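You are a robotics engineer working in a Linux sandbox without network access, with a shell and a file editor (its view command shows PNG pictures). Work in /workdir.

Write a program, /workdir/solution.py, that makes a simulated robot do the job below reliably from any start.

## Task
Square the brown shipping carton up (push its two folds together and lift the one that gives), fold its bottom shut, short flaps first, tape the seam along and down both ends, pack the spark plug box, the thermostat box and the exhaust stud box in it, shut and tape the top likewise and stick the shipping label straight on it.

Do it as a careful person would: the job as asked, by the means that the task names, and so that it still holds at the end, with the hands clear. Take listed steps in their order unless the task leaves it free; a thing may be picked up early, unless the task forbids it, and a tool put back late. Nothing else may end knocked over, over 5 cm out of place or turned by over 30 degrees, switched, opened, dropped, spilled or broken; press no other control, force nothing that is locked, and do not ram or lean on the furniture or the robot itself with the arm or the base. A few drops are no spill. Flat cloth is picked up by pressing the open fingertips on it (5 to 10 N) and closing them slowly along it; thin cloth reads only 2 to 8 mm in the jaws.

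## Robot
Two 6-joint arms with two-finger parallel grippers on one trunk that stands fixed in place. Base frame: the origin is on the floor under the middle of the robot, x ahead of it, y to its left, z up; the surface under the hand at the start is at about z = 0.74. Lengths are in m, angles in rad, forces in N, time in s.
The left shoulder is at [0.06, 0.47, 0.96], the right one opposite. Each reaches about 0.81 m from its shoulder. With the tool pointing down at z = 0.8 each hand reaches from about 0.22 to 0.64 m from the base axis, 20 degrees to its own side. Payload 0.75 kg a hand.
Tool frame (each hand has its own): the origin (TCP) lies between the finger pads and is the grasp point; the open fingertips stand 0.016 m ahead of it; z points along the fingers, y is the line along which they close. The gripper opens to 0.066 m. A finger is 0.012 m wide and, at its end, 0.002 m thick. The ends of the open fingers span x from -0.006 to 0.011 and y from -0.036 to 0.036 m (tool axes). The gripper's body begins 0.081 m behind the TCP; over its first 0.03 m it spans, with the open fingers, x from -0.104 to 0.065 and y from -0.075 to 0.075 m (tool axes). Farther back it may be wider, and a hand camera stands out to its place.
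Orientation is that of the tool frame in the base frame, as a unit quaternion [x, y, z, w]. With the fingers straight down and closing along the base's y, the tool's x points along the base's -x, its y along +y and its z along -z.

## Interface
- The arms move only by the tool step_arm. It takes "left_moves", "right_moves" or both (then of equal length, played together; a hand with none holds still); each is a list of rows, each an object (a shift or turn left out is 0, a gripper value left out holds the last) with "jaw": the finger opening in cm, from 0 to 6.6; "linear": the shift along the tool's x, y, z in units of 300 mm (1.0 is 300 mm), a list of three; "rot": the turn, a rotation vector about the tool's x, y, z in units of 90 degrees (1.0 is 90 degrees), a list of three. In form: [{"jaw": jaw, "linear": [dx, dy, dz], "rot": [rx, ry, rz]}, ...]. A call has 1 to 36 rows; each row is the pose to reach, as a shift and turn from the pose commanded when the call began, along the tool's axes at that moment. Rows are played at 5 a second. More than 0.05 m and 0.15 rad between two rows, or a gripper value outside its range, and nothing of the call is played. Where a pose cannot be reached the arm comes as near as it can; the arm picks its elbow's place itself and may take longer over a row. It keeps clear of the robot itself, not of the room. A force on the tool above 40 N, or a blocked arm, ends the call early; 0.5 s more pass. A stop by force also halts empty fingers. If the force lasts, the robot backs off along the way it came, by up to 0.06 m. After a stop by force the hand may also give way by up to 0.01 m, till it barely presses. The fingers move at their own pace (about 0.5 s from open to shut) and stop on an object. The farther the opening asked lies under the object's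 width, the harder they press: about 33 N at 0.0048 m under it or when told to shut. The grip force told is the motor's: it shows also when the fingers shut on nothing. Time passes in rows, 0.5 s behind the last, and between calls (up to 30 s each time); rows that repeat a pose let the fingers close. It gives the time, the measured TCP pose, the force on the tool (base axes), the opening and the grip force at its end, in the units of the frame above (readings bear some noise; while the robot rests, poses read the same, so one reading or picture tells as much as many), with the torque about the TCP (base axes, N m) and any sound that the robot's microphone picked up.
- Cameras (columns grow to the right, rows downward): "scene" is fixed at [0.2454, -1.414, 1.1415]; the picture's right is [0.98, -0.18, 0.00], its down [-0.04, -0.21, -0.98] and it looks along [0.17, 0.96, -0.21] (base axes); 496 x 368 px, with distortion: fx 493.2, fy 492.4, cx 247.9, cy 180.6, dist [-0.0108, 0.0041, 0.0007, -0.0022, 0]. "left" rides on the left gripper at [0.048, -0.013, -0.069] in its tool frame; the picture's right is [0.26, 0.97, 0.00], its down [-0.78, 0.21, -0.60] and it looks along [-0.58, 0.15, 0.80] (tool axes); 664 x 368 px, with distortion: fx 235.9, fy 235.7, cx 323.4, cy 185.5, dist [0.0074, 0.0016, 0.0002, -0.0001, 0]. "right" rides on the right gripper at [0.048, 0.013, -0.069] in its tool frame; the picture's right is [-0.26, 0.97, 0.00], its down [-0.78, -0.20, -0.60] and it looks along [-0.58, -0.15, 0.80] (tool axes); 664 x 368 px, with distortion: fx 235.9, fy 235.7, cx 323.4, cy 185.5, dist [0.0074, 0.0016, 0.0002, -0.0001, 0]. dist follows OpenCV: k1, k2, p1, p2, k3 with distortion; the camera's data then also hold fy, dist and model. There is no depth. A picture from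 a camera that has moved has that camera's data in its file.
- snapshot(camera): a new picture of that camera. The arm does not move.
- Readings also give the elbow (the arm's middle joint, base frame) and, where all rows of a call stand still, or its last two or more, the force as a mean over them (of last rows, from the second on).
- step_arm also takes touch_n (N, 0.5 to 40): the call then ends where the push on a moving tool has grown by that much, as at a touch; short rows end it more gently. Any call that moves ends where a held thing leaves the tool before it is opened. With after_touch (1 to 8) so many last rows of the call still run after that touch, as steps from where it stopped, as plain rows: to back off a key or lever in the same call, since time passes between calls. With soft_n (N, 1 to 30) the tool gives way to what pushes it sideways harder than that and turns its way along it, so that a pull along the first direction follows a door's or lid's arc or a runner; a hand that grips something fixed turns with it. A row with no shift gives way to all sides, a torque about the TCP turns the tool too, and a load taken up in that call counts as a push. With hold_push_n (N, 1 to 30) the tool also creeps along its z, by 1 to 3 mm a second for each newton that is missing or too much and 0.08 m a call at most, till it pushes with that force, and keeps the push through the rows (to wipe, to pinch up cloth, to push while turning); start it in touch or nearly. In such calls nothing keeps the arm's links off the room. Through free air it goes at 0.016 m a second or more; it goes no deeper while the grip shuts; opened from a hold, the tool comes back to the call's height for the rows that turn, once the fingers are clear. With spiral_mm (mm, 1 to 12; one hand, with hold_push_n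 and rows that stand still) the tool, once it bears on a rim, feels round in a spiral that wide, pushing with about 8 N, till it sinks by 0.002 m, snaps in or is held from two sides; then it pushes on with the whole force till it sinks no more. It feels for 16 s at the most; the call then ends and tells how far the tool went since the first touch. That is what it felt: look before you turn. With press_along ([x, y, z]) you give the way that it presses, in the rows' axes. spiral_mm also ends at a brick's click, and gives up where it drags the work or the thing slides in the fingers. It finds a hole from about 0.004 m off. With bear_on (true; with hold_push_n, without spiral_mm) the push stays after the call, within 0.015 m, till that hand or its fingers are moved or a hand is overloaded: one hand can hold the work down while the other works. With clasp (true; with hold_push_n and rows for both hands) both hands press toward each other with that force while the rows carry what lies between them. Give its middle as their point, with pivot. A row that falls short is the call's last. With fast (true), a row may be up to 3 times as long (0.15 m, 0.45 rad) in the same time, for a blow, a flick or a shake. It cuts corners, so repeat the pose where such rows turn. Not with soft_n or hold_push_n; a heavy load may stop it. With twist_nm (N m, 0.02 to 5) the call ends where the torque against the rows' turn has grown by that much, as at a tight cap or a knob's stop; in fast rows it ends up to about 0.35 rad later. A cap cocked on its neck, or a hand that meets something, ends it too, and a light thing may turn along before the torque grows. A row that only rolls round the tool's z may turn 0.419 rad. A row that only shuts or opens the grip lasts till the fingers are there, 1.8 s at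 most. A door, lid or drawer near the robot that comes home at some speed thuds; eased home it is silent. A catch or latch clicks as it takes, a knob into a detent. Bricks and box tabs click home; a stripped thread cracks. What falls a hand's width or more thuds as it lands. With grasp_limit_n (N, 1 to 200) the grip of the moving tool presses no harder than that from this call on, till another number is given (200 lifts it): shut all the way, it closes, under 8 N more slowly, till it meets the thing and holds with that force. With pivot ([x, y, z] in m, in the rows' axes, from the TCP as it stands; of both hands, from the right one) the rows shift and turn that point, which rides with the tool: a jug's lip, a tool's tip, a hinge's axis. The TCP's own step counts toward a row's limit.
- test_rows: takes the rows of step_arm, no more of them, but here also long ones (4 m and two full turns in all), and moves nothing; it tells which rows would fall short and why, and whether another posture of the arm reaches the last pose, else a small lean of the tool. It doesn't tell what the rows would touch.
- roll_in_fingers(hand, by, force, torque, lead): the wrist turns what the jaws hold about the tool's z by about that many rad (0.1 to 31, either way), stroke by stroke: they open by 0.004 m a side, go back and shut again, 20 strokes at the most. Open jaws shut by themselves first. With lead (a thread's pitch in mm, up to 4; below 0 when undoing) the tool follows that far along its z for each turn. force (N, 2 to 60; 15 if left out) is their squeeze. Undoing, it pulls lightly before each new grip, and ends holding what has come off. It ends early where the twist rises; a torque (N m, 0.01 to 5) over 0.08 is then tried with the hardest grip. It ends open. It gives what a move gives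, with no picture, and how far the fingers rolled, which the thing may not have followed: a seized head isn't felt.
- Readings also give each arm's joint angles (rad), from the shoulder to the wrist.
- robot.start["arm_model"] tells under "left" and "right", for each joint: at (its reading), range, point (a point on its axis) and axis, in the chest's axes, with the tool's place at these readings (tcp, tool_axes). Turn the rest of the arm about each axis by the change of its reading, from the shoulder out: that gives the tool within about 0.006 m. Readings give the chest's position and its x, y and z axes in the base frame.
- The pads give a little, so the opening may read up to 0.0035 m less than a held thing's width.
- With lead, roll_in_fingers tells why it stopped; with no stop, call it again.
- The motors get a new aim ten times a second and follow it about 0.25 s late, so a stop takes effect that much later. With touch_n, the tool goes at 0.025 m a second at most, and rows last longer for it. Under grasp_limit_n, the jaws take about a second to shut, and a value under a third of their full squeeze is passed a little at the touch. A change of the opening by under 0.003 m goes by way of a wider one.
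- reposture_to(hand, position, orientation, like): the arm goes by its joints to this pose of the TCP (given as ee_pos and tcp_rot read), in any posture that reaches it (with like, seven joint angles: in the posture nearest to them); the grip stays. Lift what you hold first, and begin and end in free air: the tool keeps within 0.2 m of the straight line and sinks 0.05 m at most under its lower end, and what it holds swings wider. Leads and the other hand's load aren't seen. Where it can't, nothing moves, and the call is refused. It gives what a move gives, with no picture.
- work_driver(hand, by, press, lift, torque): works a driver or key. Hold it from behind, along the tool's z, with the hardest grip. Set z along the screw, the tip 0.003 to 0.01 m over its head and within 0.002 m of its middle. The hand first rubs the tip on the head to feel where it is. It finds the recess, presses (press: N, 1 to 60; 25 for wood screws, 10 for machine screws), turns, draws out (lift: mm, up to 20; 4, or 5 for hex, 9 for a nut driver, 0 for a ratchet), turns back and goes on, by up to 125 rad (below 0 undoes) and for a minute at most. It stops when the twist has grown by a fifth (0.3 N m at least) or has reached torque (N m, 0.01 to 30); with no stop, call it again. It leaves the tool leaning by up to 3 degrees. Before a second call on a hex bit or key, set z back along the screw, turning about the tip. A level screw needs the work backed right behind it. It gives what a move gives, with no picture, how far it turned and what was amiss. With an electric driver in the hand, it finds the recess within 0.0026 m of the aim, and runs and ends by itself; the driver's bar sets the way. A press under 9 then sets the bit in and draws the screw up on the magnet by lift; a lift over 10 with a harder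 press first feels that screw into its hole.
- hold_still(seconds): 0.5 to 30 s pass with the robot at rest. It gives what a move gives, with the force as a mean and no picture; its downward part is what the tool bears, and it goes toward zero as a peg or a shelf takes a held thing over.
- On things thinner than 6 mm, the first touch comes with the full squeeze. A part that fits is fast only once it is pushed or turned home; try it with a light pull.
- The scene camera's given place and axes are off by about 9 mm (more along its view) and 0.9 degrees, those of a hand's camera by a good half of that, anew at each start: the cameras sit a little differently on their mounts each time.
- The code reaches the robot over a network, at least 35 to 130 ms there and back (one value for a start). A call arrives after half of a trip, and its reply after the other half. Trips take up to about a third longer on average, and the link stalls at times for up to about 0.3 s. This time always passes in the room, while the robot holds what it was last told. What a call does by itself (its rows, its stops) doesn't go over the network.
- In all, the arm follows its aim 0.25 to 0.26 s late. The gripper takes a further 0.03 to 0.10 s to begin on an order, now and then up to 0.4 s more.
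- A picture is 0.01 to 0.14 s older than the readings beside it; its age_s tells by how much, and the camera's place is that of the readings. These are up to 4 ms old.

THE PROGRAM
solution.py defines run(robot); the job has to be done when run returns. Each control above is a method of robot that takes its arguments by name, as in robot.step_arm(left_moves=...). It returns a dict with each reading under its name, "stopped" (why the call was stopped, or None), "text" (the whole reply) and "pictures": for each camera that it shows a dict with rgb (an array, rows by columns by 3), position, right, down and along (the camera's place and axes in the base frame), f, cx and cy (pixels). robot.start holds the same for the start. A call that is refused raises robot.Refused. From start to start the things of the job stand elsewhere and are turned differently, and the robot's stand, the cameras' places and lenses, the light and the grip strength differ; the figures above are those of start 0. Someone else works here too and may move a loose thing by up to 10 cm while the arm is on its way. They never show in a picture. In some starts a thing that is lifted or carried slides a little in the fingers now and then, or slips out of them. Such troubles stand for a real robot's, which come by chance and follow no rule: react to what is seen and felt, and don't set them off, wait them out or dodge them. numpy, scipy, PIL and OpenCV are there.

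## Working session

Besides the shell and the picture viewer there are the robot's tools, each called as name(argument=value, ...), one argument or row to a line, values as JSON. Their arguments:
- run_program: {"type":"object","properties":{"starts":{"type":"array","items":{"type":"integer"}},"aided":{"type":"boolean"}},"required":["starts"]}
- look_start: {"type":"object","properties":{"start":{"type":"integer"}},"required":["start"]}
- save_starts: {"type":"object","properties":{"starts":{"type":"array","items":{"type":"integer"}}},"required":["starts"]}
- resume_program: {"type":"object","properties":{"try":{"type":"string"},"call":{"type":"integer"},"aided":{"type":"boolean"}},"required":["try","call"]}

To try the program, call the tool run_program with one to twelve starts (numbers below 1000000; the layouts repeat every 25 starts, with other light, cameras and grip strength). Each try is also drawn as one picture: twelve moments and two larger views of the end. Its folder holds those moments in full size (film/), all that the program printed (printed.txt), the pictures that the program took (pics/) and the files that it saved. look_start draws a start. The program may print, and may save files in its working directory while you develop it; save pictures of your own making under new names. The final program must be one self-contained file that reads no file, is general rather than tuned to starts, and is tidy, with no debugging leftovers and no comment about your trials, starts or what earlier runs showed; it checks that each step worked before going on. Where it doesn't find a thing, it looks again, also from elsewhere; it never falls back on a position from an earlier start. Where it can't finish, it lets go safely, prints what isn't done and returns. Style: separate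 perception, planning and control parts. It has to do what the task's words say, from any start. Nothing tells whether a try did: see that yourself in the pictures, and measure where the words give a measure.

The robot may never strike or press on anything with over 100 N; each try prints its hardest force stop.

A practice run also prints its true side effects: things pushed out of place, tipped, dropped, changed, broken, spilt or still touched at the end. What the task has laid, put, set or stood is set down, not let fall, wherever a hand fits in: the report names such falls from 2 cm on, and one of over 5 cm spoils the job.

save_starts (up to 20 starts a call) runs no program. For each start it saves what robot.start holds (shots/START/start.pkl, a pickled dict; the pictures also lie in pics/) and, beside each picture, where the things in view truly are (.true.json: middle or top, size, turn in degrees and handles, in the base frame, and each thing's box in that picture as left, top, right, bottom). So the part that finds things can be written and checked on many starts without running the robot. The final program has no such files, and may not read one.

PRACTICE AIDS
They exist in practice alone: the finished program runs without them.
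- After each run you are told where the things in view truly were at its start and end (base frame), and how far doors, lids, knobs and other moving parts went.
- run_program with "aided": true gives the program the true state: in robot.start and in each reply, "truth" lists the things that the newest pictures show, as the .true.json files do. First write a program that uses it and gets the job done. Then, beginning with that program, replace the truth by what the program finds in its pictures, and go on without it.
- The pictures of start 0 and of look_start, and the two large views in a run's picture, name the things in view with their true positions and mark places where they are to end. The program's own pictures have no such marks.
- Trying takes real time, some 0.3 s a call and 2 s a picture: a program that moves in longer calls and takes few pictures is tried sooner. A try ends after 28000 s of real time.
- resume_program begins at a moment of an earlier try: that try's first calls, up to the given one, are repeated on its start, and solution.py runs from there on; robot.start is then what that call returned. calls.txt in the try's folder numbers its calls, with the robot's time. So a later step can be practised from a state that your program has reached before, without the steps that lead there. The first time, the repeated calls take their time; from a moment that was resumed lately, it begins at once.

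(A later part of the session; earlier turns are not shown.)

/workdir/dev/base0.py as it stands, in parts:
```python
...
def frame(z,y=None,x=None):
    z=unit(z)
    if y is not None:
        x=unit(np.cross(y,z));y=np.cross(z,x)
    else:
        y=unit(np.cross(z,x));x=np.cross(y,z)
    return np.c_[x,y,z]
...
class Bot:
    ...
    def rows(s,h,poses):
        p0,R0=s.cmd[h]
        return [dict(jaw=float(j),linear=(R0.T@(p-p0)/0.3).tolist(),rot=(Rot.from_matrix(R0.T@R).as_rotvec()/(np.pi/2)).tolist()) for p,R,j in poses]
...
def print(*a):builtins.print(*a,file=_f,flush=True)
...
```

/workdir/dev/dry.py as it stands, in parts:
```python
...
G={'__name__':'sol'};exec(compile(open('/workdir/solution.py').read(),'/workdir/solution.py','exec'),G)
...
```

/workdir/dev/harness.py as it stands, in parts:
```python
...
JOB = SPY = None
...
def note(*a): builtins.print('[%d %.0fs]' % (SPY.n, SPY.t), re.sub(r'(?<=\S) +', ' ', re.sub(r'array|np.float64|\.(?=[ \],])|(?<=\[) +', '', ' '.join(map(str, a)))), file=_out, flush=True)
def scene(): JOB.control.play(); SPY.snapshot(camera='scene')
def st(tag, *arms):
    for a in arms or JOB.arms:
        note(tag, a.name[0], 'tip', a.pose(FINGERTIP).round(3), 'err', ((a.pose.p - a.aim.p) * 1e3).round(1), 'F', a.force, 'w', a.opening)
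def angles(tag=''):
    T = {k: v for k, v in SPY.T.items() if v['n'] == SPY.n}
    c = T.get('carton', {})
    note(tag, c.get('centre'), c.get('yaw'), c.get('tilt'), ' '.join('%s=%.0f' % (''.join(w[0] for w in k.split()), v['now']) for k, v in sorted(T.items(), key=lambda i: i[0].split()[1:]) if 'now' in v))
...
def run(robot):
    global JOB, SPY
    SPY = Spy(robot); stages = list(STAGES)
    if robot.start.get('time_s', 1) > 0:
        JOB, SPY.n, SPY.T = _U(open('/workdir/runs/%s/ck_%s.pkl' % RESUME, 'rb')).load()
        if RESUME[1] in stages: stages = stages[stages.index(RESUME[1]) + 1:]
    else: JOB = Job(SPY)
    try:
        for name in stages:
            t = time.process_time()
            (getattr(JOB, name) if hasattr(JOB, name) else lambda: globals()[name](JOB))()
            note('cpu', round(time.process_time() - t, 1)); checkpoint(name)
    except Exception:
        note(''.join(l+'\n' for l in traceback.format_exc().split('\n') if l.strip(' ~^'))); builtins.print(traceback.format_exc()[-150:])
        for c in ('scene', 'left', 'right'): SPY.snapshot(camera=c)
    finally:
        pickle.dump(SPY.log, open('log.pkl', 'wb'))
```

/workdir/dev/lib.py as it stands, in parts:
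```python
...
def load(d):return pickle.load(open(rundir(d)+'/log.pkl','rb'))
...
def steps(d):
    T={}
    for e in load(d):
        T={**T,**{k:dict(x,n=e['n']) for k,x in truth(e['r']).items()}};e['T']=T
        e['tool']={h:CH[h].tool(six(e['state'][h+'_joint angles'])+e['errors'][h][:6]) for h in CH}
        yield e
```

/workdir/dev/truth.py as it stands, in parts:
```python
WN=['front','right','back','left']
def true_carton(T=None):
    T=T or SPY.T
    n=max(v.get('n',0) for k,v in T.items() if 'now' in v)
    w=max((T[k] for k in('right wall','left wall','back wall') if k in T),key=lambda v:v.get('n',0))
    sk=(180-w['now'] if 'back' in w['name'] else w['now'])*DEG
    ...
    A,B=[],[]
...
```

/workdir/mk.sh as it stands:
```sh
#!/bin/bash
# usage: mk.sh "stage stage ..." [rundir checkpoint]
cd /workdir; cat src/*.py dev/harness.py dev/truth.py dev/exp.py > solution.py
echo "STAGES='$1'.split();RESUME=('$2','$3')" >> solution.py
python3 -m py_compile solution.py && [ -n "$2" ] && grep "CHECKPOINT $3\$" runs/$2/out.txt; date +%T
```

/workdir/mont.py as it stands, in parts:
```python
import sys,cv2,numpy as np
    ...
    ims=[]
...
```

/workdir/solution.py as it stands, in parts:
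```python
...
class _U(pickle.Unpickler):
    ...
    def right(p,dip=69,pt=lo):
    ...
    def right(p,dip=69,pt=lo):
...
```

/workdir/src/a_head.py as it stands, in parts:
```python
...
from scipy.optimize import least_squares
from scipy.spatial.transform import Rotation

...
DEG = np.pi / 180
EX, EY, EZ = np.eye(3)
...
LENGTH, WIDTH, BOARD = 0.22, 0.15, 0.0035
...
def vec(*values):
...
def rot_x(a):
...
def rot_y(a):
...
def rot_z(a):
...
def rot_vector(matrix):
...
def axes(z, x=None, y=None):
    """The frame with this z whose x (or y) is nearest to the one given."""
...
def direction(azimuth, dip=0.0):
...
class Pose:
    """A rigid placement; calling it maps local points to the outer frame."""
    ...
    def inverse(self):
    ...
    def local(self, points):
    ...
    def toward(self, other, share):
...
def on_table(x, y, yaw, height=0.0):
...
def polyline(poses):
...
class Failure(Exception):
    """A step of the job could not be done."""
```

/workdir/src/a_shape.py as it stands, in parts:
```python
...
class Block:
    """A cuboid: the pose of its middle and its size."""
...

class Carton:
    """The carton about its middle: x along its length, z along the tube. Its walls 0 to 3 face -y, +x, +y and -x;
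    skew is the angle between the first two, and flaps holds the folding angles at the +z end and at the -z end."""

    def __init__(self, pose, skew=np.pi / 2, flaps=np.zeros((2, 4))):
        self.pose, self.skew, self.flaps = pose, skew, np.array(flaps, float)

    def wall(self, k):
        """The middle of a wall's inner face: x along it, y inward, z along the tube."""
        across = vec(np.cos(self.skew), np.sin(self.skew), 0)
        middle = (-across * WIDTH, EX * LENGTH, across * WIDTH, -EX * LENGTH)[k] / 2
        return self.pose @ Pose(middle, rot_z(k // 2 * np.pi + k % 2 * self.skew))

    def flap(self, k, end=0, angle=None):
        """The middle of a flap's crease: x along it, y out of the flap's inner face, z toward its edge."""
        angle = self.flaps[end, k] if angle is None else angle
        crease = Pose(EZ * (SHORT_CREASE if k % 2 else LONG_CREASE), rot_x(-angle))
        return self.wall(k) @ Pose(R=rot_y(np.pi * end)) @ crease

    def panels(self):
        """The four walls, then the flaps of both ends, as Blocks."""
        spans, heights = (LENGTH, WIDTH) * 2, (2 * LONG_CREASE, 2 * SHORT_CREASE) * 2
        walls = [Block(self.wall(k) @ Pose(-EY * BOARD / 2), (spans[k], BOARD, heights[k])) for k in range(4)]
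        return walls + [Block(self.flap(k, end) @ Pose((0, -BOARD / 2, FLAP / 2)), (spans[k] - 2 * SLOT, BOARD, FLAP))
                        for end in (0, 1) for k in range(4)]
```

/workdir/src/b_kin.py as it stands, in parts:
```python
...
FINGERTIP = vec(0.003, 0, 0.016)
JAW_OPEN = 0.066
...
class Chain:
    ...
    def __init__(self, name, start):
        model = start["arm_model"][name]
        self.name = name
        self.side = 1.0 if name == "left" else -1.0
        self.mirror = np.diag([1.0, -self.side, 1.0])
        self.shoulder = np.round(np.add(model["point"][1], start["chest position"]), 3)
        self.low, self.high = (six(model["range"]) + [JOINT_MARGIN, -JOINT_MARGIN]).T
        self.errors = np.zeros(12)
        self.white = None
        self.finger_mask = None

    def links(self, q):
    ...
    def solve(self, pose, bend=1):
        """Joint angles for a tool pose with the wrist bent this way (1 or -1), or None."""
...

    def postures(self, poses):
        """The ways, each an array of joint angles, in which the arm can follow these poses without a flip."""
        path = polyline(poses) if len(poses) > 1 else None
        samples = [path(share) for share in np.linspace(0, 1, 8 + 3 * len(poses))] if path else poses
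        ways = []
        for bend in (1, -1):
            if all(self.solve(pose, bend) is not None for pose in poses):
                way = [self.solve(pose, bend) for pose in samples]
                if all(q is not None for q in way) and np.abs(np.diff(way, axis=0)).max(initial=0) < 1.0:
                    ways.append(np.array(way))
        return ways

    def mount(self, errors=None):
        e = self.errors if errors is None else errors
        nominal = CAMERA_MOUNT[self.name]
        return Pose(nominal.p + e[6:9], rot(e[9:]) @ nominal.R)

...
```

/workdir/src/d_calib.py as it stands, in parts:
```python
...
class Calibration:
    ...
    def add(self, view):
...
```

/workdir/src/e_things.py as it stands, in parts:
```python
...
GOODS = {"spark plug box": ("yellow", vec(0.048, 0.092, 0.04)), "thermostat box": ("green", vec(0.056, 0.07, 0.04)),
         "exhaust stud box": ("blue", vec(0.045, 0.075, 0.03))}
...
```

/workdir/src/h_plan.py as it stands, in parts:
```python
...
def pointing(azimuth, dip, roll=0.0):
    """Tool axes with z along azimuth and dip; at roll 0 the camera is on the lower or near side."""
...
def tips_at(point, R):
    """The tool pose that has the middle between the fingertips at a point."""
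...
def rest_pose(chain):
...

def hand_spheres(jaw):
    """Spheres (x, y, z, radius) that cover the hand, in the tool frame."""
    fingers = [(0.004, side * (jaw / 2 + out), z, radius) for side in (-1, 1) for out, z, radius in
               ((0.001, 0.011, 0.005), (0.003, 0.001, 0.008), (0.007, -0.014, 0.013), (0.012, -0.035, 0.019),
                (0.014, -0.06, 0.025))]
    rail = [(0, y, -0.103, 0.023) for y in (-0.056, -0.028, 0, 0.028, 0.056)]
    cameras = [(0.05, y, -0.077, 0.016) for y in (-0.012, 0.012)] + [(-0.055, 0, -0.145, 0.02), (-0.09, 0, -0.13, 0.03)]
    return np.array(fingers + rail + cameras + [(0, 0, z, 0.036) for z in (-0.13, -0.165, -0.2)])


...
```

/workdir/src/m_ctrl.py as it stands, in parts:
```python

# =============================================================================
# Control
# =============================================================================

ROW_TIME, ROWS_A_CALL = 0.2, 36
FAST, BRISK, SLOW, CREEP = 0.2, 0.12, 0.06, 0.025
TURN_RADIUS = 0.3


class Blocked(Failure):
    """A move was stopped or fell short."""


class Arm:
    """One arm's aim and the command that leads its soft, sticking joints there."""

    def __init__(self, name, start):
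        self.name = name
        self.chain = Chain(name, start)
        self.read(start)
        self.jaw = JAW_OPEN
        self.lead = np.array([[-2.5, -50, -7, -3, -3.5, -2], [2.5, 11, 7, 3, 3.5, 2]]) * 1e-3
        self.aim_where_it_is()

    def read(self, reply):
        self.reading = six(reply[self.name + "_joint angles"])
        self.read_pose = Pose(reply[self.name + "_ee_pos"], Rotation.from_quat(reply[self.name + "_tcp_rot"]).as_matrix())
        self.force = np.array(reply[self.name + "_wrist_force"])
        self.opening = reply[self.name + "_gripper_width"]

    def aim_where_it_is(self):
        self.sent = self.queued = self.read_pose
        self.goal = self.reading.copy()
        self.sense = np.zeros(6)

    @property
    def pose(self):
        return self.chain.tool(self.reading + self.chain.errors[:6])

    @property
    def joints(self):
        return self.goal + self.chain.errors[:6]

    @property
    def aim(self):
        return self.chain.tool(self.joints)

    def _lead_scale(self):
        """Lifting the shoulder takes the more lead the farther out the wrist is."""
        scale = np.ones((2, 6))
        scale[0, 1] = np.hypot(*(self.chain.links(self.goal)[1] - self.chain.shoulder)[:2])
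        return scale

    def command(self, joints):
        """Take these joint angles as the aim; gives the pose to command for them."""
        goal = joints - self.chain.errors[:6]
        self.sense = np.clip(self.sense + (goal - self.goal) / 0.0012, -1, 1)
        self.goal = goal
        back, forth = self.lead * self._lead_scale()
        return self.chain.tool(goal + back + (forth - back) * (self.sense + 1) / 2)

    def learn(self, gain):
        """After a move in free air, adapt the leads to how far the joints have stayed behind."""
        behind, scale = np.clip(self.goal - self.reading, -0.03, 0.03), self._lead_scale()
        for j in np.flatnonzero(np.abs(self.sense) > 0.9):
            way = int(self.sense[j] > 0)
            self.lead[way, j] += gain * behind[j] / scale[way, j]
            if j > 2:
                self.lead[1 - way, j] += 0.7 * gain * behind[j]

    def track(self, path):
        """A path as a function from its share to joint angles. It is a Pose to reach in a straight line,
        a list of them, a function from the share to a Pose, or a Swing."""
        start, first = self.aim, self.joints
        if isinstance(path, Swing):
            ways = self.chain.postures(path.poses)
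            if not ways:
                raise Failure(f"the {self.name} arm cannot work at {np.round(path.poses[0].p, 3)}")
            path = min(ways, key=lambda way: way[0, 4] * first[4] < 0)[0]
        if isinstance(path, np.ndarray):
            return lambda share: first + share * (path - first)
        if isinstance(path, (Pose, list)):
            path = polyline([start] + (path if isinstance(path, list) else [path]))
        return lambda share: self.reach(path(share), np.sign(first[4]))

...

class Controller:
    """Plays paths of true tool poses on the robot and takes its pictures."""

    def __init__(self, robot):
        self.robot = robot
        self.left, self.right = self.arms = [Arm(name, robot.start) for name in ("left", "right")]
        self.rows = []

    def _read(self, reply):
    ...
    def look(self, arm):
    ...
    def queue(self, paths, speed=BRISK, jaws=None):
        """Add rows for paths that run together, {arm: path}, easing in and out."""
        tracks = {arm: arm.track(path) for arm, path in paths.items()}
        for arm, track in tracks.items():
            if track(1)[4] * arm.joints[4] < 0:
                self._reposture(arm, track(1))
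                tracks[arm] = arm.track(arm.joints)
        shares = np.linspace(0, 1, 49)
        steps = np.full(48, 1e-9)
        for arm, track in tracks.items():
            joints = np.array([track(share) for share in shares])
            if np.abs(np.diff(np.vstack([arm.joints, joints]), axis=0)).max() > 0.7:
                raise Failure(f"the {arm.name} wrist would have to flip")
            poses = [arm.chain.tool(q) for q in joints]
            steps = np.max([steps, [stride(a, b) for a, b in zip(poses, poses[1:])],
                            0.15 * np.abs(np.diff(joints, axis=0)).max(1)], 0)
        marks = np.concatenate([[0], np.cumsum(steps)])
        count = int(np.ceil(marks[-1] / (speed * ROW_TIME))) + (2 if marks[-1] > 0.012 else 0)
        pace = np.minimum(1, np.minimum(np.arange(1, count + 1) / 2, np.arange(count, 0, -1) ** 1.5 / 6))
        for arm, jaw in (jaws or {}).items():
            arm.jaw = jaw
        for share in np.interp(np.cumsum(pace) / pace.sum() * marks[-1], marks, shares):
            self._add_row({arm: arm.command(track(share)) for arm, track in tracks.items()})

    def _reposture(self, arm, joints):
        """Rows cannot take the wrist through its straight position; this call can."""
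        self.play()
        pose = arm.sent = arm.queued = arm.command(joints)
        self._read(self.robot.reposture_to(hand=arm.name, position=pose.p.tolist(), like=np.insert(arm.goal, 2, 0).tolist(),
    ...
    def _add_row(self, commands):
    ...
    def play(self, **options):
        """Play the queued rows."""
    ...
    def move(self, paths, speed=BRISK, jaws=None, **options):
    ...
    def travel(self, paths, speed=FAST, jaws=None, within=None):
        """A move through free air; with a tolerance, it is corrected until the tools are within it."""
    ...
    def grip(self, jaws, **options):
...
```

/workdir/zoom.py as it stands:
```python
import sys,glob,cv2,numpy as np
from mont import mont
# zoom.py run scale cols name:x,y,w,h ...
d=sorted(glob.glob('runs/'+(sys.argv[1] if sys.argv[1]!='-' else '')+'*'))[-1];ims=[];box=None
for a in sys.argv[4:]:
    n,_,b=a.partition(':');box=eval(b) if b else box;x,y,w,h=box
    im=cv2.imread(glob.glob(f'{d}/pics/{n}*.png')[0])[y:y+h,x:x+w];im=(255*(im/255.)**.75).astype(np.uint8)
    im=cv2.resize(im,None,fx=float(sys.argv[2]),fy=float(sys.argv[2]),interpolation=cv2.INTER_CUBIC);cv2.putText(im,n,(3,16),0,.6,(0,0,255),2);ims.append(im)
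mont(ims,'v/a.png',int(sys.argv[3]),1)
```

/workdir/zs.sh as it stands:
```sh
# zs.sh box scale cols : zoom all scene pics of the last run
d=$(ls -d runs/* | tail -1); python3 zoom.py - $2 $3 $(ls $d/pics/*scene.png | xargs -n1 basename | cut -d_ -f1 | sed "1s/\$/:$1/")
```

```bash
cd /workdir && cp dev/exp.py dev/old2.py && python3 - <<'E'
import re
def sub(f,a,b):
    s=open(f).read();assert a in s,(f,a);open(f,'w').write(s.replace(a,b,1))
sub('src/a_shape.py','''class Carton:''','''class Spheres:
    """Spheres, as rows of x, y, z and radius, that together cover a thing."""

    def __init__(self, *rows):
        self.rows = np.vstack([np.zeros((0, 4)), *rows])
        self.centres, self.radii = self.rows[:, :3], self.rows[:, 3]

    def at(self, pose):
        return Spheres(np.column_stack([pose(self.centres), self.radii]))

    def distance(self, points):
        return (np.linalg.norm(points[..., None, :] - self.centres, axis=-1) - self.radii).min(-1)

    def gaps(self, obstacles):
        return np.array([(obstacle.distance(self.centres) - self.radii).min() for obstacle in obstacles])


class Carton:''')
s=open('src/b_kin.py').read()
a=s.index('    def postures(');b=s.index('    def mount(')
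s=s[:a]+'''    def ease(self, poses, bend):
        """How far the arm stays from a stretched elbow, a straight wrist and its limits on a way through poses."""
        way = [self.solve(pose, bend) for pose in poses]
        if len(poses) > 1 and all(q is not None for q in way):
            way += [self.solve(a.toward(b, 0.5), bend) for a, b in zip(poses, poses[1:])]
            way[::2], way[1::2] = way[:len(poses)], way[len(poses):]
        if any(q is None for q in way) or np.abs(np.diff(way, axis=0)).max(initial=0) > 1.3:
            return -np.inf
        way = np.array(way)
        return min(way[:, 2].min() - 55 * DEG, np.abs(way[:, 4]).min() - 8 * DEG,
                   (way - self.low).min(), (self.high - way).min())

    def best_bend(self, poses, present=1):
        """The ease of a way through poses, and the wrist's bend that gives it."""
        kept, other = self.ease(poses, present), self.ease(poses, -present)
        return (kept, present) if kept > min(other, 8 * DEG) - 3 * DEG else (other, -present)

'''+s[b:]
s=s.replace("        self.finger_mask = None\n","")
open('src/b_kin.py','w').write(s)
s=open('src/h_plan.py').read()
s=s[:s.index('def hand_spheres')].rstrip()+'\n'
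open('src/h_plan.py','w').write(s)
open('src/i_route.py','w').write('''

# =============================================================================
# Planning: ways through free air
# =============================================================================

CLEARANCE = 0.03
FIXTURES = [Block(on_table(0.5, 0, 0, -0.1), (2, 3, 0.2)), Block(Pose((-0.03, 0, 0.73)), (0.4, 2, 0.2))] + [
    Block(Pose((0.06, y, 0.9)), (0.15, 0.15, 0.16)) for y in (-0.47, 0.47)]
JOINT_LEVER = vec(0.45, 0.45, 0.35, 0.15, 0.2, 0.1)


def hand_spheres(jaw):
    """Spheres that cover the hand, in the tool frame."""
    fingers = [(0.004, side * (jaw / 2 + out), z, radius) for side in (-1, 1) for out, z, radius in
               ((0.001, 0.011, 0.005), (0.003, 0.001, 0.008), (0.007, -0.014, 0.013), (0.012, -0.035, 0.019),
                (0.014, -0.06, 0.025))]
    rail = [(0, y, -0.103, 0.023) for y in (-0.056, -0.028, 0, 0.028, 0.056)]
    cameras = [(0.05, y, -0.077, 0.016) for y in (-0.012, 0.012)] + [(-0.055, 0, -0.145, 0.02), (-0.09, 0, -0.13, 0.03)]
    return Spheres(fingers, rail, cameras, [(0, 0, z, 0.036) for z in (-0.13, -0.165, -0.2)])


def arm_spheres(arm, joints):
    """Spheres that cover the hand, what it holds, and the arm's two long links."""
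    elbow, wrist, tool = arm.chain.links(joints)
    links = np.vstack([np.linspace(wrist, elbow, 9)[1:], np.linspace(elbow, arm.chain.shoulder, 9)[1:4]])
    return Spheres(Spheres(hand_spheres(arm.jaw).rows, arm.load.rows).at(tool).rows, np.insert(links, 3, 0.03, axis=1))


class Route:
    """A way through sets of joint angles; calling it gives the angles at a share of the way."""

    def __init__(self, *stops):
        self.stops = np.array(stops)
        self.marks = np.cumsum([0, *np.linalg.norm(np.diff(self.stops, axis=0) * JOINT_LEVER, axis=1) + 1e-9])

    def __call__(self, share):
        return np.array([np.interp(share * self.marks[-1], self.marks, column) for column in self.stops.T])

    def shares(self):
        return np.linspace(0, 1, 3 + int(self.marks[-1] / 0.02))[1:-1]


def detours(chain, start, goal):
    """Joint angles by way of which the arm may get round things."""
    stops = []
    rest = chain.solve(rest_pose(chain))
    for q in (start, goal, (start + goal) / 2):
        tool = chain.tool(q)
        stops += [chain.solve(tool + lift * EZ - back * tool.R[:, 2], np.sign(q[4])) for lift, back in
                  ((0.05, 0), (0.12, 0), (0.22, 0), (0, 0.05), (0, 0.12), (0.08, 0.08), (0.18, 0.12))]
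        stops += [q - vec(0, 0.35, 0, 0, 0, 0), q - vec(0, 0.7, -0.3, 0, 0, 0), np.concatenate([rest[:3], q[3:]])]
    stops = np.array([q for q in stops if q is not None])
    scatter = np.random.default_rng(0).normal(size=(2,) + stops.shape) * 0.35 - vec(0, 0.15, 0, 0, 0, 0)
    stops = np.clip(np.vstack([stops, *(stops + scatter)]), chain.low, chain.high)
    outward = [chain.mirror @ (chain.links(q)[1] - chain.shoulder) @ direction(q[0]) for q in stops]
    return stops[(np.abs(stops[:, 4]) > 0.15) & (stops[:, 2] > 0.7) & (np.array(outward) > 0.1)]


def find_route(arm, goal, obstacles):
    """The shortest Route to the goal that keeps clear of the obstacles, or None."""
    ends = [(spheres, spheres.gaps(obstacles)) for spheres in (arm_spheres(arm, q) for q in (arm.joints, goal))]

    def clear(q):
        spheres = arm_spheres(arm, q)
        needed = [gaps - 0.004 + 0.12 * np.linalg.norm(spheres.centres - end.centres, axis=1).max() for end, gaps in ends]
        return (spheres.gaps(obstacles) > np.minimum(np.min(needed, 0), CLEARANCE)).all()

    def passable(*stops):
        leg = Route(*stops)
        return all(clear(leg(share)) for share in leg.shares())

    if passable(arm.joints, goal):
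        return Route(arm.joints, goal)
    stops = np.array([arm.joints, goal] + [q for q in detours(arm.chain, arm.joints, goal) if clear(q)])
    cost = np.linalg.norm((stops[:, None] - stops) * JOINT_LEVER, axis=2) + 0.08
    proven = set()
    for _ in range(1500):
        onward, legs = dijkstra(cost, indices=1, return_predecessors=True)[1], [(0, 0)]
        if onward[0] < 0:
            break
        while legs[-1][1] != 1:
            legs.append((legs[-1][1], onward[legs[-1][1]]))
        for a, b in legs[1:]:
            if (a, b) not in proven and not passable(stops[a], stops[b]):
                cost[a, b] = cost[b, a] = np.inf
                break
            proven.add((a, b))
        else:
            return Route(*[stops[b] for _, b in legs])
    return None


def plan_routes(arms, goals, obstacles):
    """Routes to the goals, {arm: joint angles}, as a list of stages in each of which the arms move together."""
    for order in (arms, arms[::-1]):
        routes, place = {}, {arm: arm.joints for arm in arms}
        for arm, other in (order, order[::-1]):
            if arm in goals:
                routes[arm] = find_route(arm, goals[arm], obstacles + [arm_spheres(other, place[other])])
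                place[arm] = goals[arm]
        if all(routes.values()):
            if len(routes) == 2:
                pairs = ([arm_spheres(arm, routes[arm](share)) for arm in arms] for share in np.linspace(0.1, 0.9, 25))
                if all(one.gaps([other])[0] > CLEARANCE for one, other in pairs):
                    return [routes]
            return [{arm: route} for arm, route in routes.items()]
    raise Failure("no free way for the arms")
''')
sub('src/a_head.py','from scipy.spatial','from scipy.sparse.csgraph import dijkstra\nfrom scipy.spatial')
s=open('src/m_ctrl.py').read()
a=s.index('    def track(');b=s.index('class Controller')
s=s[:a]+'''    @property
    def bend(self):
        return np.sign(self.joints[4])

    def track(self, path):
        """A path as a function from its share to joint angles. It is a Route, a Pose to reach in a straight line,
        a list of such Poses, or a function from the share to a Pose."""
        if isinstance(path, Route):
            return path
        if isinstance(path, (Pose, list)):
            path = polyline([self.aim] + (path if isinstance(path, list) else [path]))
        bend = self.bend
        return lambda share: self.reach(path(share), bend)

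    def reach(self, pose, bend):
        joints = self.chain.solve(pose, bend)
        if joints is None:
            raise Failure(f"the {self.name} arm cannot reach {np.round(pose.p, 3)}")
        return joints

    def ready_for(self, poses):
        """Joint angles for the first pose, in a posture from which the further ones can follow."""
        ease, bend = self.chain.best_bend(poses, self.bend)
        if ease == -np.inf:
            raise Failure(f"the {self.name} arm cannot work at {np.round(poses[0].p, 3)}")
        return self.reach(poses[0], bend)


'''+s[b:]
s=s.replace('''        for arm, track in tracks.items():
            if track(1)[4] * arm.joints[4] < 0:
                self._reposture(arm, track(1))
                tracks[arm] = arm.track(arm.joints)
''','')
s=s.replace('''            self._add_row({arm: arm.command(track(share)) for arm, track in tracks.items()})

    def _reposture(self, arm, joints):
        """Rows cannot take the wrist through its straight position; this call can."""
        self.play()
''','''            self._add_row({arm: self._command(arm, track(share)) for arm, track in tracks.items()})

    def _command(self, arm, joints):
        """Rows cannot take the wrist through its straight position, so it hops over that."""
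        bend = joints[4] - arm.chain.errors[4]
        joints[4] += np.copysign(max(abs(bend), LEAST_BEND), bend) - bend
        if bend * arm.goal[4] < 0:
            self._reposture(arm, joints)
        return arm.command(joints)

    def _reposture(self, arm, joints):
        self.play()
''')
s=s.replace("TURN_RADIUS = 0.3\n","TURN_RADIUS, LEAST_BEND = 0.3, 0.07\n").replace("        self.jaw = JAW_OPEN\n","        self.jaw = JAW_OPEN\n        self.load = Spheres()\n")
open('src/m_ctrl.py','w').write(s)
E
python3 - <<'E'
import json,glob
for s in range(25):
    T={}
    for f in glob.glob(f'/workdir/shots/{s}/pics/*.true.json'):
        for t in json.load(open(f))['things']:T[t['name']]=t
    print(s,*[(k[:5],T[k]['centre'][:2],T[k]['yaw']) for k in T if 'leaf' in k or 'gun' in k])
E
```

```text
0
1
2
3
4
5
6 ('red t', [0.404, -0.636], 10.0)
7
8
9
10 ('red t', [0.404, -0.586], 10.0)
11
12
13
14
15
16
17
18
19
20 ('leafl', [0.759, -0.25], -90.0)
21
22
23
24 ('red t', [0.504, -0.536], 10.0)
```

```bash
cd /workdir && cat >> dev/truth.py <<'E'
def upright(K):
    if K.pose.R[2,2]<-.7:K=Carton(K.pose@Pose(R=rot_x(np.pi)),np.pi-K.skew,K.flaps[::-1][:,[2,1,0,3]])
    return K
def true_box(name,T=None):
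    t=(T or SPY.T)[name];return Block(Pose(t['centre'],rot_z(t['yaw']*DEG)),t['size'])
E
cat > dev/exp.py <<'E'
GRIP=tips_at(vec(-.172,.035,-.023),pointing(0,57*DEG))
GUN=Spheres([(0,0,z,.015) for z in(-.015,.015)],[(-.03,.012,z,.022) for z in(-.01,.01)],[(-.098+.027*np.cos(a),.06+.027*np.sin(a),0,.034) for a in np.arange(6)*np.pi/3],[(x,.035,0,.021) for x in np.arange(-.28,-.15,.028)])
def TK():return upright(true_carton())
def krep(t):
    K=TK();note(t,K.pose.p.round(3),'rv',(rot_vector(K.pose.R)/DEG).round(),'skew %.0f'%(K.skew/DEG),(K.flaps[0]/DEG).round().astype(int).tolist(),*[x for a in JOB.arms for x in(a.name[0],((a.pose.p-a.aim.p)*1e3).round(),a.force.round())])
def live():return SPY.t>250
def K_(J):
    if live():J.K=TK()
    return J.K
def obstacles(J):
    o=FIXTURES+J.K.panels()+list(J.goods.values())+[Block(on_table(.583,.198,-88*DEG,.037),(.12,.14,.075)),Block(on_table(.745,-.161,-90*DEG,.13),(.42,.19,.265))]
    return o+([GUN.at(J.G)] if not len(J.right.load.rows) else [])
def go(goals,speed=FAST,jaws=None,within=None):
    J=JOB;c=J.control
    for a,j in (jaws or {}).items():a.jaw=j
    for stage in plan_routes(J.arms,{a:g if isinstance(g,np.ndarray) else a.ready_for(g if isinstance(g,list) else [g]) for a,g in goals.items()},obstacles(J)):
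        c.travel(stage,speed,within=within)
BIAS={}
def push(paths,n=1,speed=SLOW):
    c=JOB.control;B={a:BIAS.get(a,np.zeros(3)) for a in paths}
    c.move({a:(lambda s,a=a:paths[a](s)+B[a]*(1 if n else 1-s)) for a in paths},speed)
    for a in paths:BIAS[a]=B[a]*(n>0)
    for k in range(n):
        for a in paths:BIAS[a]=np.clip(BIAS[a]+paths[a](1).p-a.pose.p,-.025,.025)
        c.move({a:paths[a](1)+BIAS[a] for a in paths},CREEP)
    if n:note('   left over',*[((a.pose.p-paths[a](1).p)*1e3).round() for a in paths])
def gunback(J):
    c=J.control;L,R=J.arms;L.load=Spheres();R.load=GUN.at(GRIP.inverse());J.K=TK()
    if not hasattr(J,'goods'):J.goods={n:true_box(n) for n in GOODS}
    P=J.G@GRIP
    go({L:rest_pose(L.chain),R:R.reach(P+.04*EZ,-1)},BRISK);scene()
    c.move({R:P+.001*EZ},CREEP);st('down',R);c.grip({R:.04});c.move({R:P-.05*P.R[:,2]},SLOW);R.load=Spheres()
    go({R:rest_pose(R.chain)});c.look(R);note(SPY.T['red tape gun'])
def grasp(b,tilt=0,flip=0,depth=.02):return b.pose@tips_at(vec(0,0,b.size[2]/2-depth),pointing(np.pi/2+flip*np.pi,(90-tilt)*DEG))
def pick(J,a,name,P):
    c=J.control;b=J.goods[name]
    go({a:[P+.05*EZ,P]},jaws={a:.066},within=.002);c.travel({a:P},SLOW,within=.0015);c.grip({a:0});note(name,'w',a.opening)
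    c.move({a:P+.05*EZ});del J.goods[name];a.load=Spheres([(0,y,0,.03) for y in(-.02,.02)]).at(P.inverse()@b.pose)
def park(J):
    c=J.control;L,R=J.arms
    for name,spot,tilt in(('spark plug box',(.43,.27,0),0),('exhaust stud box',(.42,.37,70),35)):
        b=J.goods[name];d=Block(on_table(spot[0],spot[1],spot[2]*DEG,b.size[2]/2+.002),b.size)
        f=int(b.pose.R[:,1]@(b.pose.p-L.chain.shoulder)<0);pick(J,L,name,grasp(b,tilt,f))
        P=grasp(d,tilt,1);go({L:[P+.05*EZ,P]},within=.002);c.move({L:P},SLOW);c.grip({L:.066});L.load=Spheres();c.move({L:P+.06*EZ});c.look(L)
        J.goods[name]=true_box(name) if live() else d;note(SPY.T[name])
def clasp(K,k,rho,tau,gap,v=0):
    W=K.wall(k);R=W.R@axes(EY,x=-EZ)@rot_z(rho*DEG)@rot_y(tau*DEG)
    return tips_at(W((0,-BOARD-gap-.004*abs(np.sin(tau*DEG)),v)),R)
def flip(J):
    c=J.control;L,R=J.arms;scene();K0=K_(J);WK={L:3,R:1};rho={L:-20,R:20}
    P=[K0.pose,on_table(.37,-.06,-90*DEG,.20)];P+=[P[1]@Pose(R=rot_x(-a*DEG)) for a in(60,120,180)]
    P+=[on_table(.36,.01,-90*DEG,h)@Pose(R=rot_x(np.pi)) for h in(.09,.052)];T=[30,25,8,-8,-25,-35,-35]
    def at(a,u,gap=-.014):
        k=min(int(u),len(P)-2);return clasp(Carton(P[k].toward(P[k+1],u-k),K0.skew),WK[a],rho[a],np.interp(u,range(len(P)),T),gap,-.015)
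    go({a:[at(a,0,.04)]+[at(a,u) for u in range(len(P))] for a in J.arms},jaws={L:.06,R:.06})
    c.travel({a:at(a,0,.008) for a in J.arms},SLOW,within=.002);c.move({a:at(a,0) for a in J.arms},CREEP);krep('clasped');scene()
    for u,w,sp in((0,1,SLOW),(1,2.5,BRISK),(2.5,4,BRISK),(4,5,BRISK),(5,6,CREEP)):
        c.move({a:(lambda s,a=a:at(a,u+s*(w-u))) for a in J.arms},sp);scene();krep(w)
    c.move({a:at(a,6,.03)+.01*EZ for a in J.arms},SLOW);J.K=Carton(on_table(.36,.01,-90*DEG,.054));scene();krep('free')
def splay(J):
    c=J.control;L,R=J.arms;K=K_(J);WK={L:2,R:0}
    def at(a,ang,gap=0):
        return tips_at(K.flap(WK[a],0,ang*DEG)((0,.002+gap,.06)),pointing(K.pose.yaw+(np.pi if a is R else 0),55*DEG))
    go({a:[at(a,0,.02)+.04*EZ,at(a,-100)] for a in J.arms},jaws={L:.002,R:.002})
    c.travel({a:at(a,0,.02) for a in J.arms},SLOW,within=.002)
    A=[0,-50,-100,-20]
    for p,q in zip(A,A[1:]):
        push({a:(lambda s,a=a:at(a,p+s*(q-p))) for a in J.arms},q==-100);scene();krep(q)
    c.move({a:a.aim+.05*EZ for a in J.arms});J.K.flaps[0,[0,2]]=-45*DEG
E
./mk.sh "cutA gunback park flip splay" 035_start14 cutA; N=1500 python3 dev/dry.py | grep -v ' rv '
```

```text
[212 330s] CHECKPOINT cutA
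23:44:11
ck gunback 223
ck park 244
ck flip 264
ck splay 274
ust stud box w 0.003
[243 53s] {'name': 'exhaust stud box', 'centre': [0.561, 0.061, 0.755], 'size': [0.045, 0.075, 0.03], 'yaw': 36.0, 'tilt': 0, 'foot_top_z': [0.74, 0.77], 'n': 243}
[243 53s] cpu 0.3
[244 54s] CHECKPOINT park
[263 84s] cpu 0.3
[264 84s] CHECKPOINT flip
[270 98s]    left over [-0 0 0] [0 -0 0]
[274 102s] cpu 0.4
[274 102s] CHECKPOINT splay
```

resume_program(
  try="035_start14",
  call=212,
  aided=true,
)

```text
start 14: the program ran to its end; ended at 344 s after 7 calls; force stops 1, the hardest at 40 N; side effects: pc gun is still touched; picture: runs/036_start14/film.png
truly, at the start (base frame, m): brown shipping carton middle [0.38, -0.102, 0.742], turned -72.0 degrees; spark plug box middle [0.412, 0.134, 0.76], turned -172.0 degrees; brown shipping carton inside top [0.338, -0.117, 0.818], turned -72.0 degrees; thermostat box middle [0.337, 0.244, 0.76], turned -13.0 degrees; exhaust stud box middle [0.561, 0.061, 0.755], turned 36.0 degrees; shipping label middle [0.55, 0.197, 0.815], turned -88.0 degrees; brown shipping carton left wall middle [0.369, -0.069, 0.748], turned to 2.0 degrees (shut 90.0, open 0.0); brown shipping carton left bottom flap middle [0.288, -0.096, 0.748], turned to 0.0 degrees (shut 90.0, open 0.0); brown shipping carton front bottom flap middle [0.296, -0.131, 0.742], turned to 0.0 degrees (shut 90.0, open 0.0); brown shipping carton left top flap middle [0.449, -0.042, 0.748], turned to 0.0 degrees (shut 90.0, open 0.0); brown shipping carton front top flap middle [0.464, -0.074, 0.742], turned to 0.0 degrees (shut 90.0, open 0.0); brown shipping carton back wall middle [0.427, -0.245, 0.751], turned to 178.0 degrees (shut 90.0, open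 0.0); brown shipping carton back bottom flap middle [0.343, -0.273, 0.751], turned to 0.0 degrees (shut 90.0, open 0.0); brown shipping carton back top flap middle [0.512, -0.216, 0.751], turned to 0.0 degrees (shut 90.0, open 0.0); brown shipping carton right wall middle [0.439, -0.278, 0.744], turned to 2.0 degrees (shut 90.0, open 0.0); brown shipping carton right bottom flap middle [0.358, -0.305, 0.744], turned to -0.0 degrees (shut 90.0, open 0.0)
truly, at the end (base frame, m): brown shipping carton middle [0.319, -0.133, 0.866], turned -61.0 degrees; spark plug box middle [0.412, 0.134, 0.76], turned -172.0 degrees; thermostat box middle [0.337, 0.244, 0.76], turned -13.0 degrees; exhaust stud box middle [0.561, 0.061, 0.755], turned 36.0 degrees; shipping label middle [0.55, 0.197, 0.815], turned -88.0 degrees; red tape gun middle [0.422, -0.486, 0.769], turned 10.0 degrees; brown shipping carton right top flap middle [0.442, -0.196, 0.782], turned to -0.0 degrees (shut 90.0, open 0.0); brown shipping carton right wall middle [0.442, -0.196, 0.866], turned to 87.4 degrees (shut 90.0, open 0.0); brown shipping carton front top flap middle [0.319, -0.133, 0.778], turned to 0.3 degrees (shut 90.0, open 0.0); brown shipping carton front bottom flap middle [0.352, -0.114, 0.917], turned to 90.3 degrees (shut 90.0, open 0.0); brown shipping carton back bottom flap middle [0.423, -0.082, 0.917], turned to 90.3 degrees (shut 90.0, open 0.0)
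truly, parts that move: brown shipping carton left wall turns from 90 (shut) to 0 (open) degrees: 2 at the start, 2 to 87.4 on the way, 87.4 at the end; brown shipping carton left bottom flap turns from 90 (shut) to 0 (open) degrees: 0 at the start, 0 to 90 on the way, 90 at the end; brown shipping carton front bottom flap turns from 90 (shut) to 0 (open) degrees: 0 at the start, 0 to 90.3 on the way, 90.3 at the end; brown shipping carton left top flap turns from 90 (shut) to 0 (open) degrees: 0 at the start, 0 to 0 on the way, 0 at the end; brown shipping carton front top flap turns from 90 (shut) to 0 (open) degrees: 0 at the start, 0 to 0.7 on the way, 0.3 at the end; brown shipping carton back wall turns from 90 (shut) to 0 (open) degrees: 178 at the start, 92.6 to 178 on the way, 92.6 at the end; brown shipping carton back bottom flap turns from 90 (shut) to 0 (open) degrees: 0 at the start, 0 to 90.3 on the way, 90.3 at the end; brown shipping carton back top flap turns from 90 (shut) to 0 (open) degrees: 0 at the start, 0 to 0 on the way, 0 at the end
ow 13 (right hand): the force on the tool passed its limit at 40 N (the readings are from after the stop); the commanded pose is now the measured one
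```

```bash
cd /workdir && cat $(ls -d runs/* | tail -1)/out.txt | cut -c1-170; ./zs.sh 60,30,330,260 1.15 4
```

```text
[216 343s] !! stopped in row 13 (right hand) the force on the tool passed its limit at 40 N (the readings are from after the stop); the commanded pose is now the measured
[216 343s] Traceback (most recent call last):
  File "solution.py", line 1112, in run
    (getattr(JOB, name) if hasattr(JOB, name) else lambda: globals()[name](JOB))()
  File "solution.py", line 1112, in <lambda>
    (getattr(JOB, name) if hasattr(JOB, name) else lambda: globals()[name](JOB))()
  File "solution.py", line 1171, in gunback
    c.move({R:P+.001*EZ},CREEP);st('down',R);c.grip({R:.04});c.move({R:P-.05*P.R[:,2]},SLOW);R.load=Spheres()
  File "solution.py", line 998, in move
    self.play(**options)
  File "solution.py", line 994, in play
    raise Blocked(trouble)
<run_path>.Blocked: stopped in row 13 (right hand): the force on the tool passed its limit at 40 N (the readings are from after the stop); the commanded pose is now the m
```

View /workdir/v/a.png

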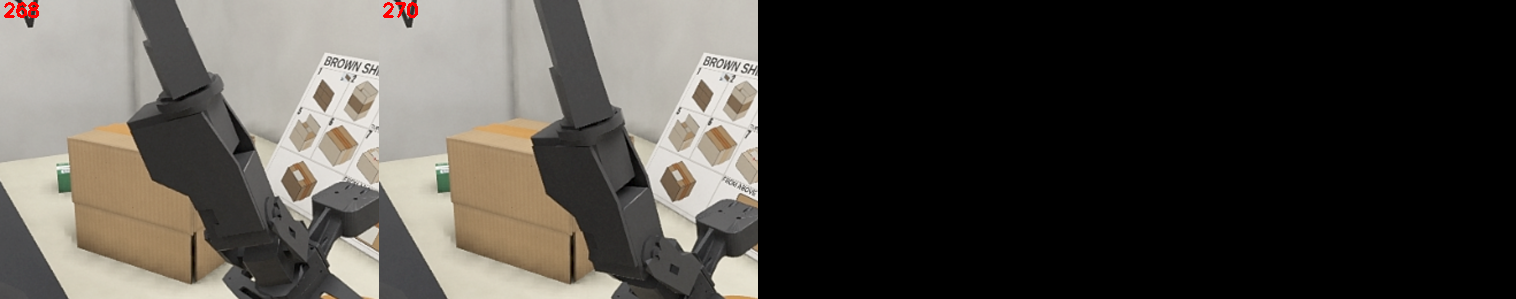

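```bash
cd /workdir && python3 - <<'E'
exec(open('dev/lib.py').read())
for d in('030','036'):
  for e in steps(d):
    if d=='030' and e['n']>141:break
    g=e['T'].get('red tape gun');P=e['tool']['right']
    if g:
        G=on_table(*g['centre'][:2],g['yaw']*DEG,.029)@Pose((.1425,-.053,0))
        print(e['n'],e['kind'][:4],P(FINGERTIP).round(4),(np.arcsin(-P.R[2,2])/DEG).round(1),e['state']['right_wrist_force'],g['n'],g['centre'],g['handles'],g['tilt'],(G.local(P(FINGERTIP))*1e3).round())
E
```

```text
127 step [ 0.4135 -0.4881  0.9801] 79.5 [-15.9, 1.7, -6.3] 127 [0.404, -0.486, 0.769] [[0.315, -0.519, 0.769]] 0 [-133.   49.  211.]
128 snap [ 0.4135 -0.4881  0.9801] 79.5 [-15.9, 1.7, -6.3] 128 [0.404, -0.486, 0.769] [[0.315, -0.519, 0.769]] 0 [-133.   49.  211.]
129 repo [ 0.3702 -0.5057  0.8324] 41.2 [11.3, -3.6, -11.8] 129 [0.404, -0.486, 0.769] [[0.315, -0.519, 0.769]] 0 [-179.   39.   63.]
130 step [ 0.3704 -0.5054  0.8329] 41.0 [10.8, -2.7, -8.8] 130 [0.404, -0.486, 0.769] [[0.315, -0.519, 0.769]] 0 [-179.   40.   64.]
131 step [ 0.3501 -0.5131  0.7844] 57.6 [-10.5, 3.9, 3.5] 131 [0.404, -0.486, 0.769] [[0.315, -0.519, 0.769]] 0 [-200.   36.   15.]
132 step [ 0.377  -0.5088  0.7458] 57.1 [-10.4, 1.6, 15.0] 132 [0.406, -0.486, 0.769] [[0.317, -0.519, 0.769]] 0 [-175.   36.  -23.]
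133 step [ 0.379  -0.5087  0.7454] 57.0 [-11.3, 1.0, 12.1] 133 [0.408, -0.486, 0.769] [[0.319, -0.519, 0.769]] 0 [-175.   36.  -24.]
134 step [ 0.3792 -0.5088  0.7455] 57.0 [6.3, -2.8, -6.7] 134 [0.409, -0.486, 0.769] [[0.32, -0.519, 0.769]] 0 [-176.   36.  -24.]
135 step [ 0.377  -0.5078  0.7448] 57.2 [9.3, -1.5, -9.3] 135 [0.409, -0.486, 0.769] [[0.32, -0.519, 0.769]] 0 [-178.   37.  -24.]
136 step [ 0.3771 -0.5086  0.7454] 57.1 [5.2, -0.3, -3.7] 136 [0.408, -0.482, 0.769] [[0.319, -0.513, 0.769]] 0 [-177.   32.  -24.]
137 step [ 0.3727 -0.5079  0.789 ] 58.6 [0.8, -1.3, -12.1] 137 [0.405, -0.481, 0.81] [[0.316, -0.514, 0.817]] 4 [-179.   32.   20.]
138 step [ 0.4753 -0.5814  1.021 ] 17.2 [2.4, 2.4, -15.2] 138 [0.482, -0.601, 1.06] [[0.43, -0.536, 1.014]] 50 [-163.   57.  252.]
139 snap [ 0.4753 -0.5814  1.021 ] 17.2 [2.4, 2.4, -15.2] 139 [0.482, -0.601, 1.06] [[0.43, -0.536, 1.014]] 50 [-163.   57.  252.]
140 step [ 0.5224 -0.2652  1.1013] 34.4 [-13.3, -7.4, -10.8] 140 [0.507, -0.292, 1.067] [[0.495, -0.261, 1.156]] 90 [-162.   77.  332.]
141 snap [ 0.5224 -0.2652  1.1013] 34.4 [-13.3, -7.4, -10.8] 141 [0.507, -0.291, 1.067] [[0.495, -0.261, 1.156]] 90 [-161.   77.  332.]
213 step [ 0.4769 -0.4801  0.8688] 37.8 [1.1, 1.5, 1.9] 213 [0.51, -0.463, 0.872] [[0.416, -0.467, 0.854]] 16 [-173.   32.  100.]
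214 step [ 0.3802 -0.5124  0.7898] 56.5 [3.4, 0.2, 3.1] 214 [0.407, -0.486, 0.781] [[0.319, -0.519, 0.79]] 5 [-173.   32.   21.]
215 snap [ 0.3802 -0.5124  0.7898] 56.5 [3.4, 0.2, 3.1] 215 [0.407, -0.486, 0.781] [[0.319, -0.519, 0.79]] 5 [-173.   32.   21.]
216 step [ 0.3947 -0.5131  0.7718] 53.3 [-1.7, 0.5, -3.8] 216 [0.422, -0.486, 0.769] [[0.333, -0.519, 0.769]] 0 [-174.   31.    3.]
217 snap [ 0.3947 -0.5131  0.7718] 53.3 [-1.7, 0.5, -3.8] 217 [0.422, -0.486, 0.769] [[0.333, -0.519, 0.769]] 0 [-174.   31.    3.]
218 snap [ 0.3947 -0.5131  0.7718] 53.3 [-1.7, 0.5, -3.8] 218 [0.422, -0.486, 0.769] [[0.333, -0.519, 0.769]] 0 [-174.   31.    3.]
219 snap [ 0.3947 -0.5131  0.7718] 53.3 [-1.7, 0.5, -3.8] 219 [0.422, -0.486, 0.769] [[0.333, -0.519, 0.769]] 0 [-174.   31.    3.]
```

```bash
cd /workdir && cat > dev/gs.py <<'E'
exec(open('/workdir/dev/lib.py').read())
GRIP=tips_at(vec(-.172,.035,-.023),pointing(0,57*DEG))
for d in sys.argv[1:]:
  last=None
  for e in steps(d):
    g=e['T'].get('red tape gun');P=e['tool']['right']@GRIP.inverse()
    if g and g['n']==e['n'] and e['state']['right_gripper_width']<.03 and np.linalg.norm(P.local(g['handles'][0])-[-.236,.036,0])<.1:
        v=np.r_[P.local(g['centre'])-[-.1425,.053,0],P.local(g['handles'][0])-[-.236,.036,0]]*1e3
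        if last is None or np.abs(v-last).max()>2:print(d,e['n'],round(e['state']['time_s']),v.round(),e['state']['right_gripper_width'],e['state']['right_grasp_force']);last=v
E
python3 dev/gs.py 030 031 032 034 035 036
```

```text
030 136 226 [6. 3. 1. 6. 5. 1.] 0.0218 32.7
030 137 229 [ 7.  3. -1.  6.  3.  3.] 0.0218 32.8
030 138 233 [ 5.  0. -2.  5.  0.  3.] 0.0218 32.8
030 140 240 [ 8. -4. -1.  9. -5.  3.] 0.0218 32.5
030 162 265 [ 8. -2. -1. 10. -9.  3.] 0.0222 33.2
030 163 267 [  7.   2.  -1.  11. -12.   4.] 0.0234 32.7
031 143 245 [  6.  -4. -26.   6.  -5. -27.] 0.0218 33.3
031 144 246 [  4.  -4. -26.   4.  -4. -28.] 0.0218 32.8
031 155 258 [  6.  -3. -26.   5.  -5. -28.] 0.0218 32.7
031 180 292 [  4.  -3. -26.   4.  -5. -27.] 0.0218 33.4
031 196 312 [  5.  -4. -26.   6.  -5. -28.] 0.0218 32.7
032 143 245 [  6.  -4. -26.   6.  -5. -27.] 0.0218 33.3
032 144 246 [  4.  -4. -26.   4.  -4. -28.] 0.0218 32.8
034 158 261 [  6.  -4. -26.   6.  -4. -28.] 0.0218 33.1
034 160 266 [  6.  -2. -26.   7.  -8. -27.] 0.0218 33.1
034 166 275 [  6.  -4. -26.   6.  -5. -28.] 0.0218 33.5
034 183 300 [  3.  -3. -25.   4.  -8. -27.] 0.0218 33.5
035 186 304 [  5.  -2. -26.   6.  -7. -28.] 0.0218 32.5
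035 187 305 [  6.  -5. -25.   7.  -7. -28.] 0.0218 32.9
035 190 310 [  8.  -3. -25.   8.  -5. -28.] 0.0218 33.0
035 198 314 [  8.  -4. -25.   7.  -3. -29.] 0.0218 33.0
035 202 317 [  8.  -7. -24.   7.   4. -31.] 0.023 32.8
035 204 320 [  7.  -5. -26.   7.  -3. -27.] 0.0218 33.0
035 209 329 [  5.  -5. -26.   4.  -4. -29.] 0.0218 33.5
036 213 338 [ -0.   3. -34.   0.   2. -19.] 0.0218 32.8
036 214 340 [  1.   3. -32.   3.   3. -22.] 0.0218 33.0
036 216 343 [  2.   4. -27.   2.   3. -22.] 0.0215 33.3
```

```bash
cd /workdir && python3 - <<'E'
def sub(f,a,b):
    s=open(f).read();assert a in s,(f,a);open(f,'w').write(s.replace(a,b,1))
sub('dev/exp.py',"R.reach(P+.04*EZ,-1)},BRISK);scene()","R.reach(P+.07*EZ,-1)},BRISK);c.move({R:P+.045*EZ},CREEP);st('over',R)")
sub('dev/exp.py',"    c.move({R:P+.001*EZ},CREEP);st('down',R);c.grip({R:.04});c.move({R:P-.05*P.R[:,2]},SLOW)","    try:c.move({R:P+.001*EZ},.012,touch_n=15)\n    except Blocked:pass\n    st('down',R);c.grip({R:.04});c.move({R:R.aim-.05*P.R[:,2]},SLOW)")
sub('dev/harness.py',"note(''.join(l+'\\n' for l in traceback.format_exc().split('\\n') if l.strip(' ~^'))); builtins.print(traceback.format_exc()[-150:])","note('Traceback',' < '.join('%s:%d'%(f.name,f.lineno) for f in traceback.extract_tb(sys.exc_info()[2])[:1:-1]),'\\n',repr(sys.exc_info()[1])); builtins.print(repr(sys.exc_info()[1])[:90])")
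E
./mk.sh "cutA gunback park flip splay" 035_start14 cutA; python3 dev/dry.py | tail -2
```

```text
[212 330s] CHECKPOINT cutA
23:47:06
[274 110s] CHECKPOINT splay
```

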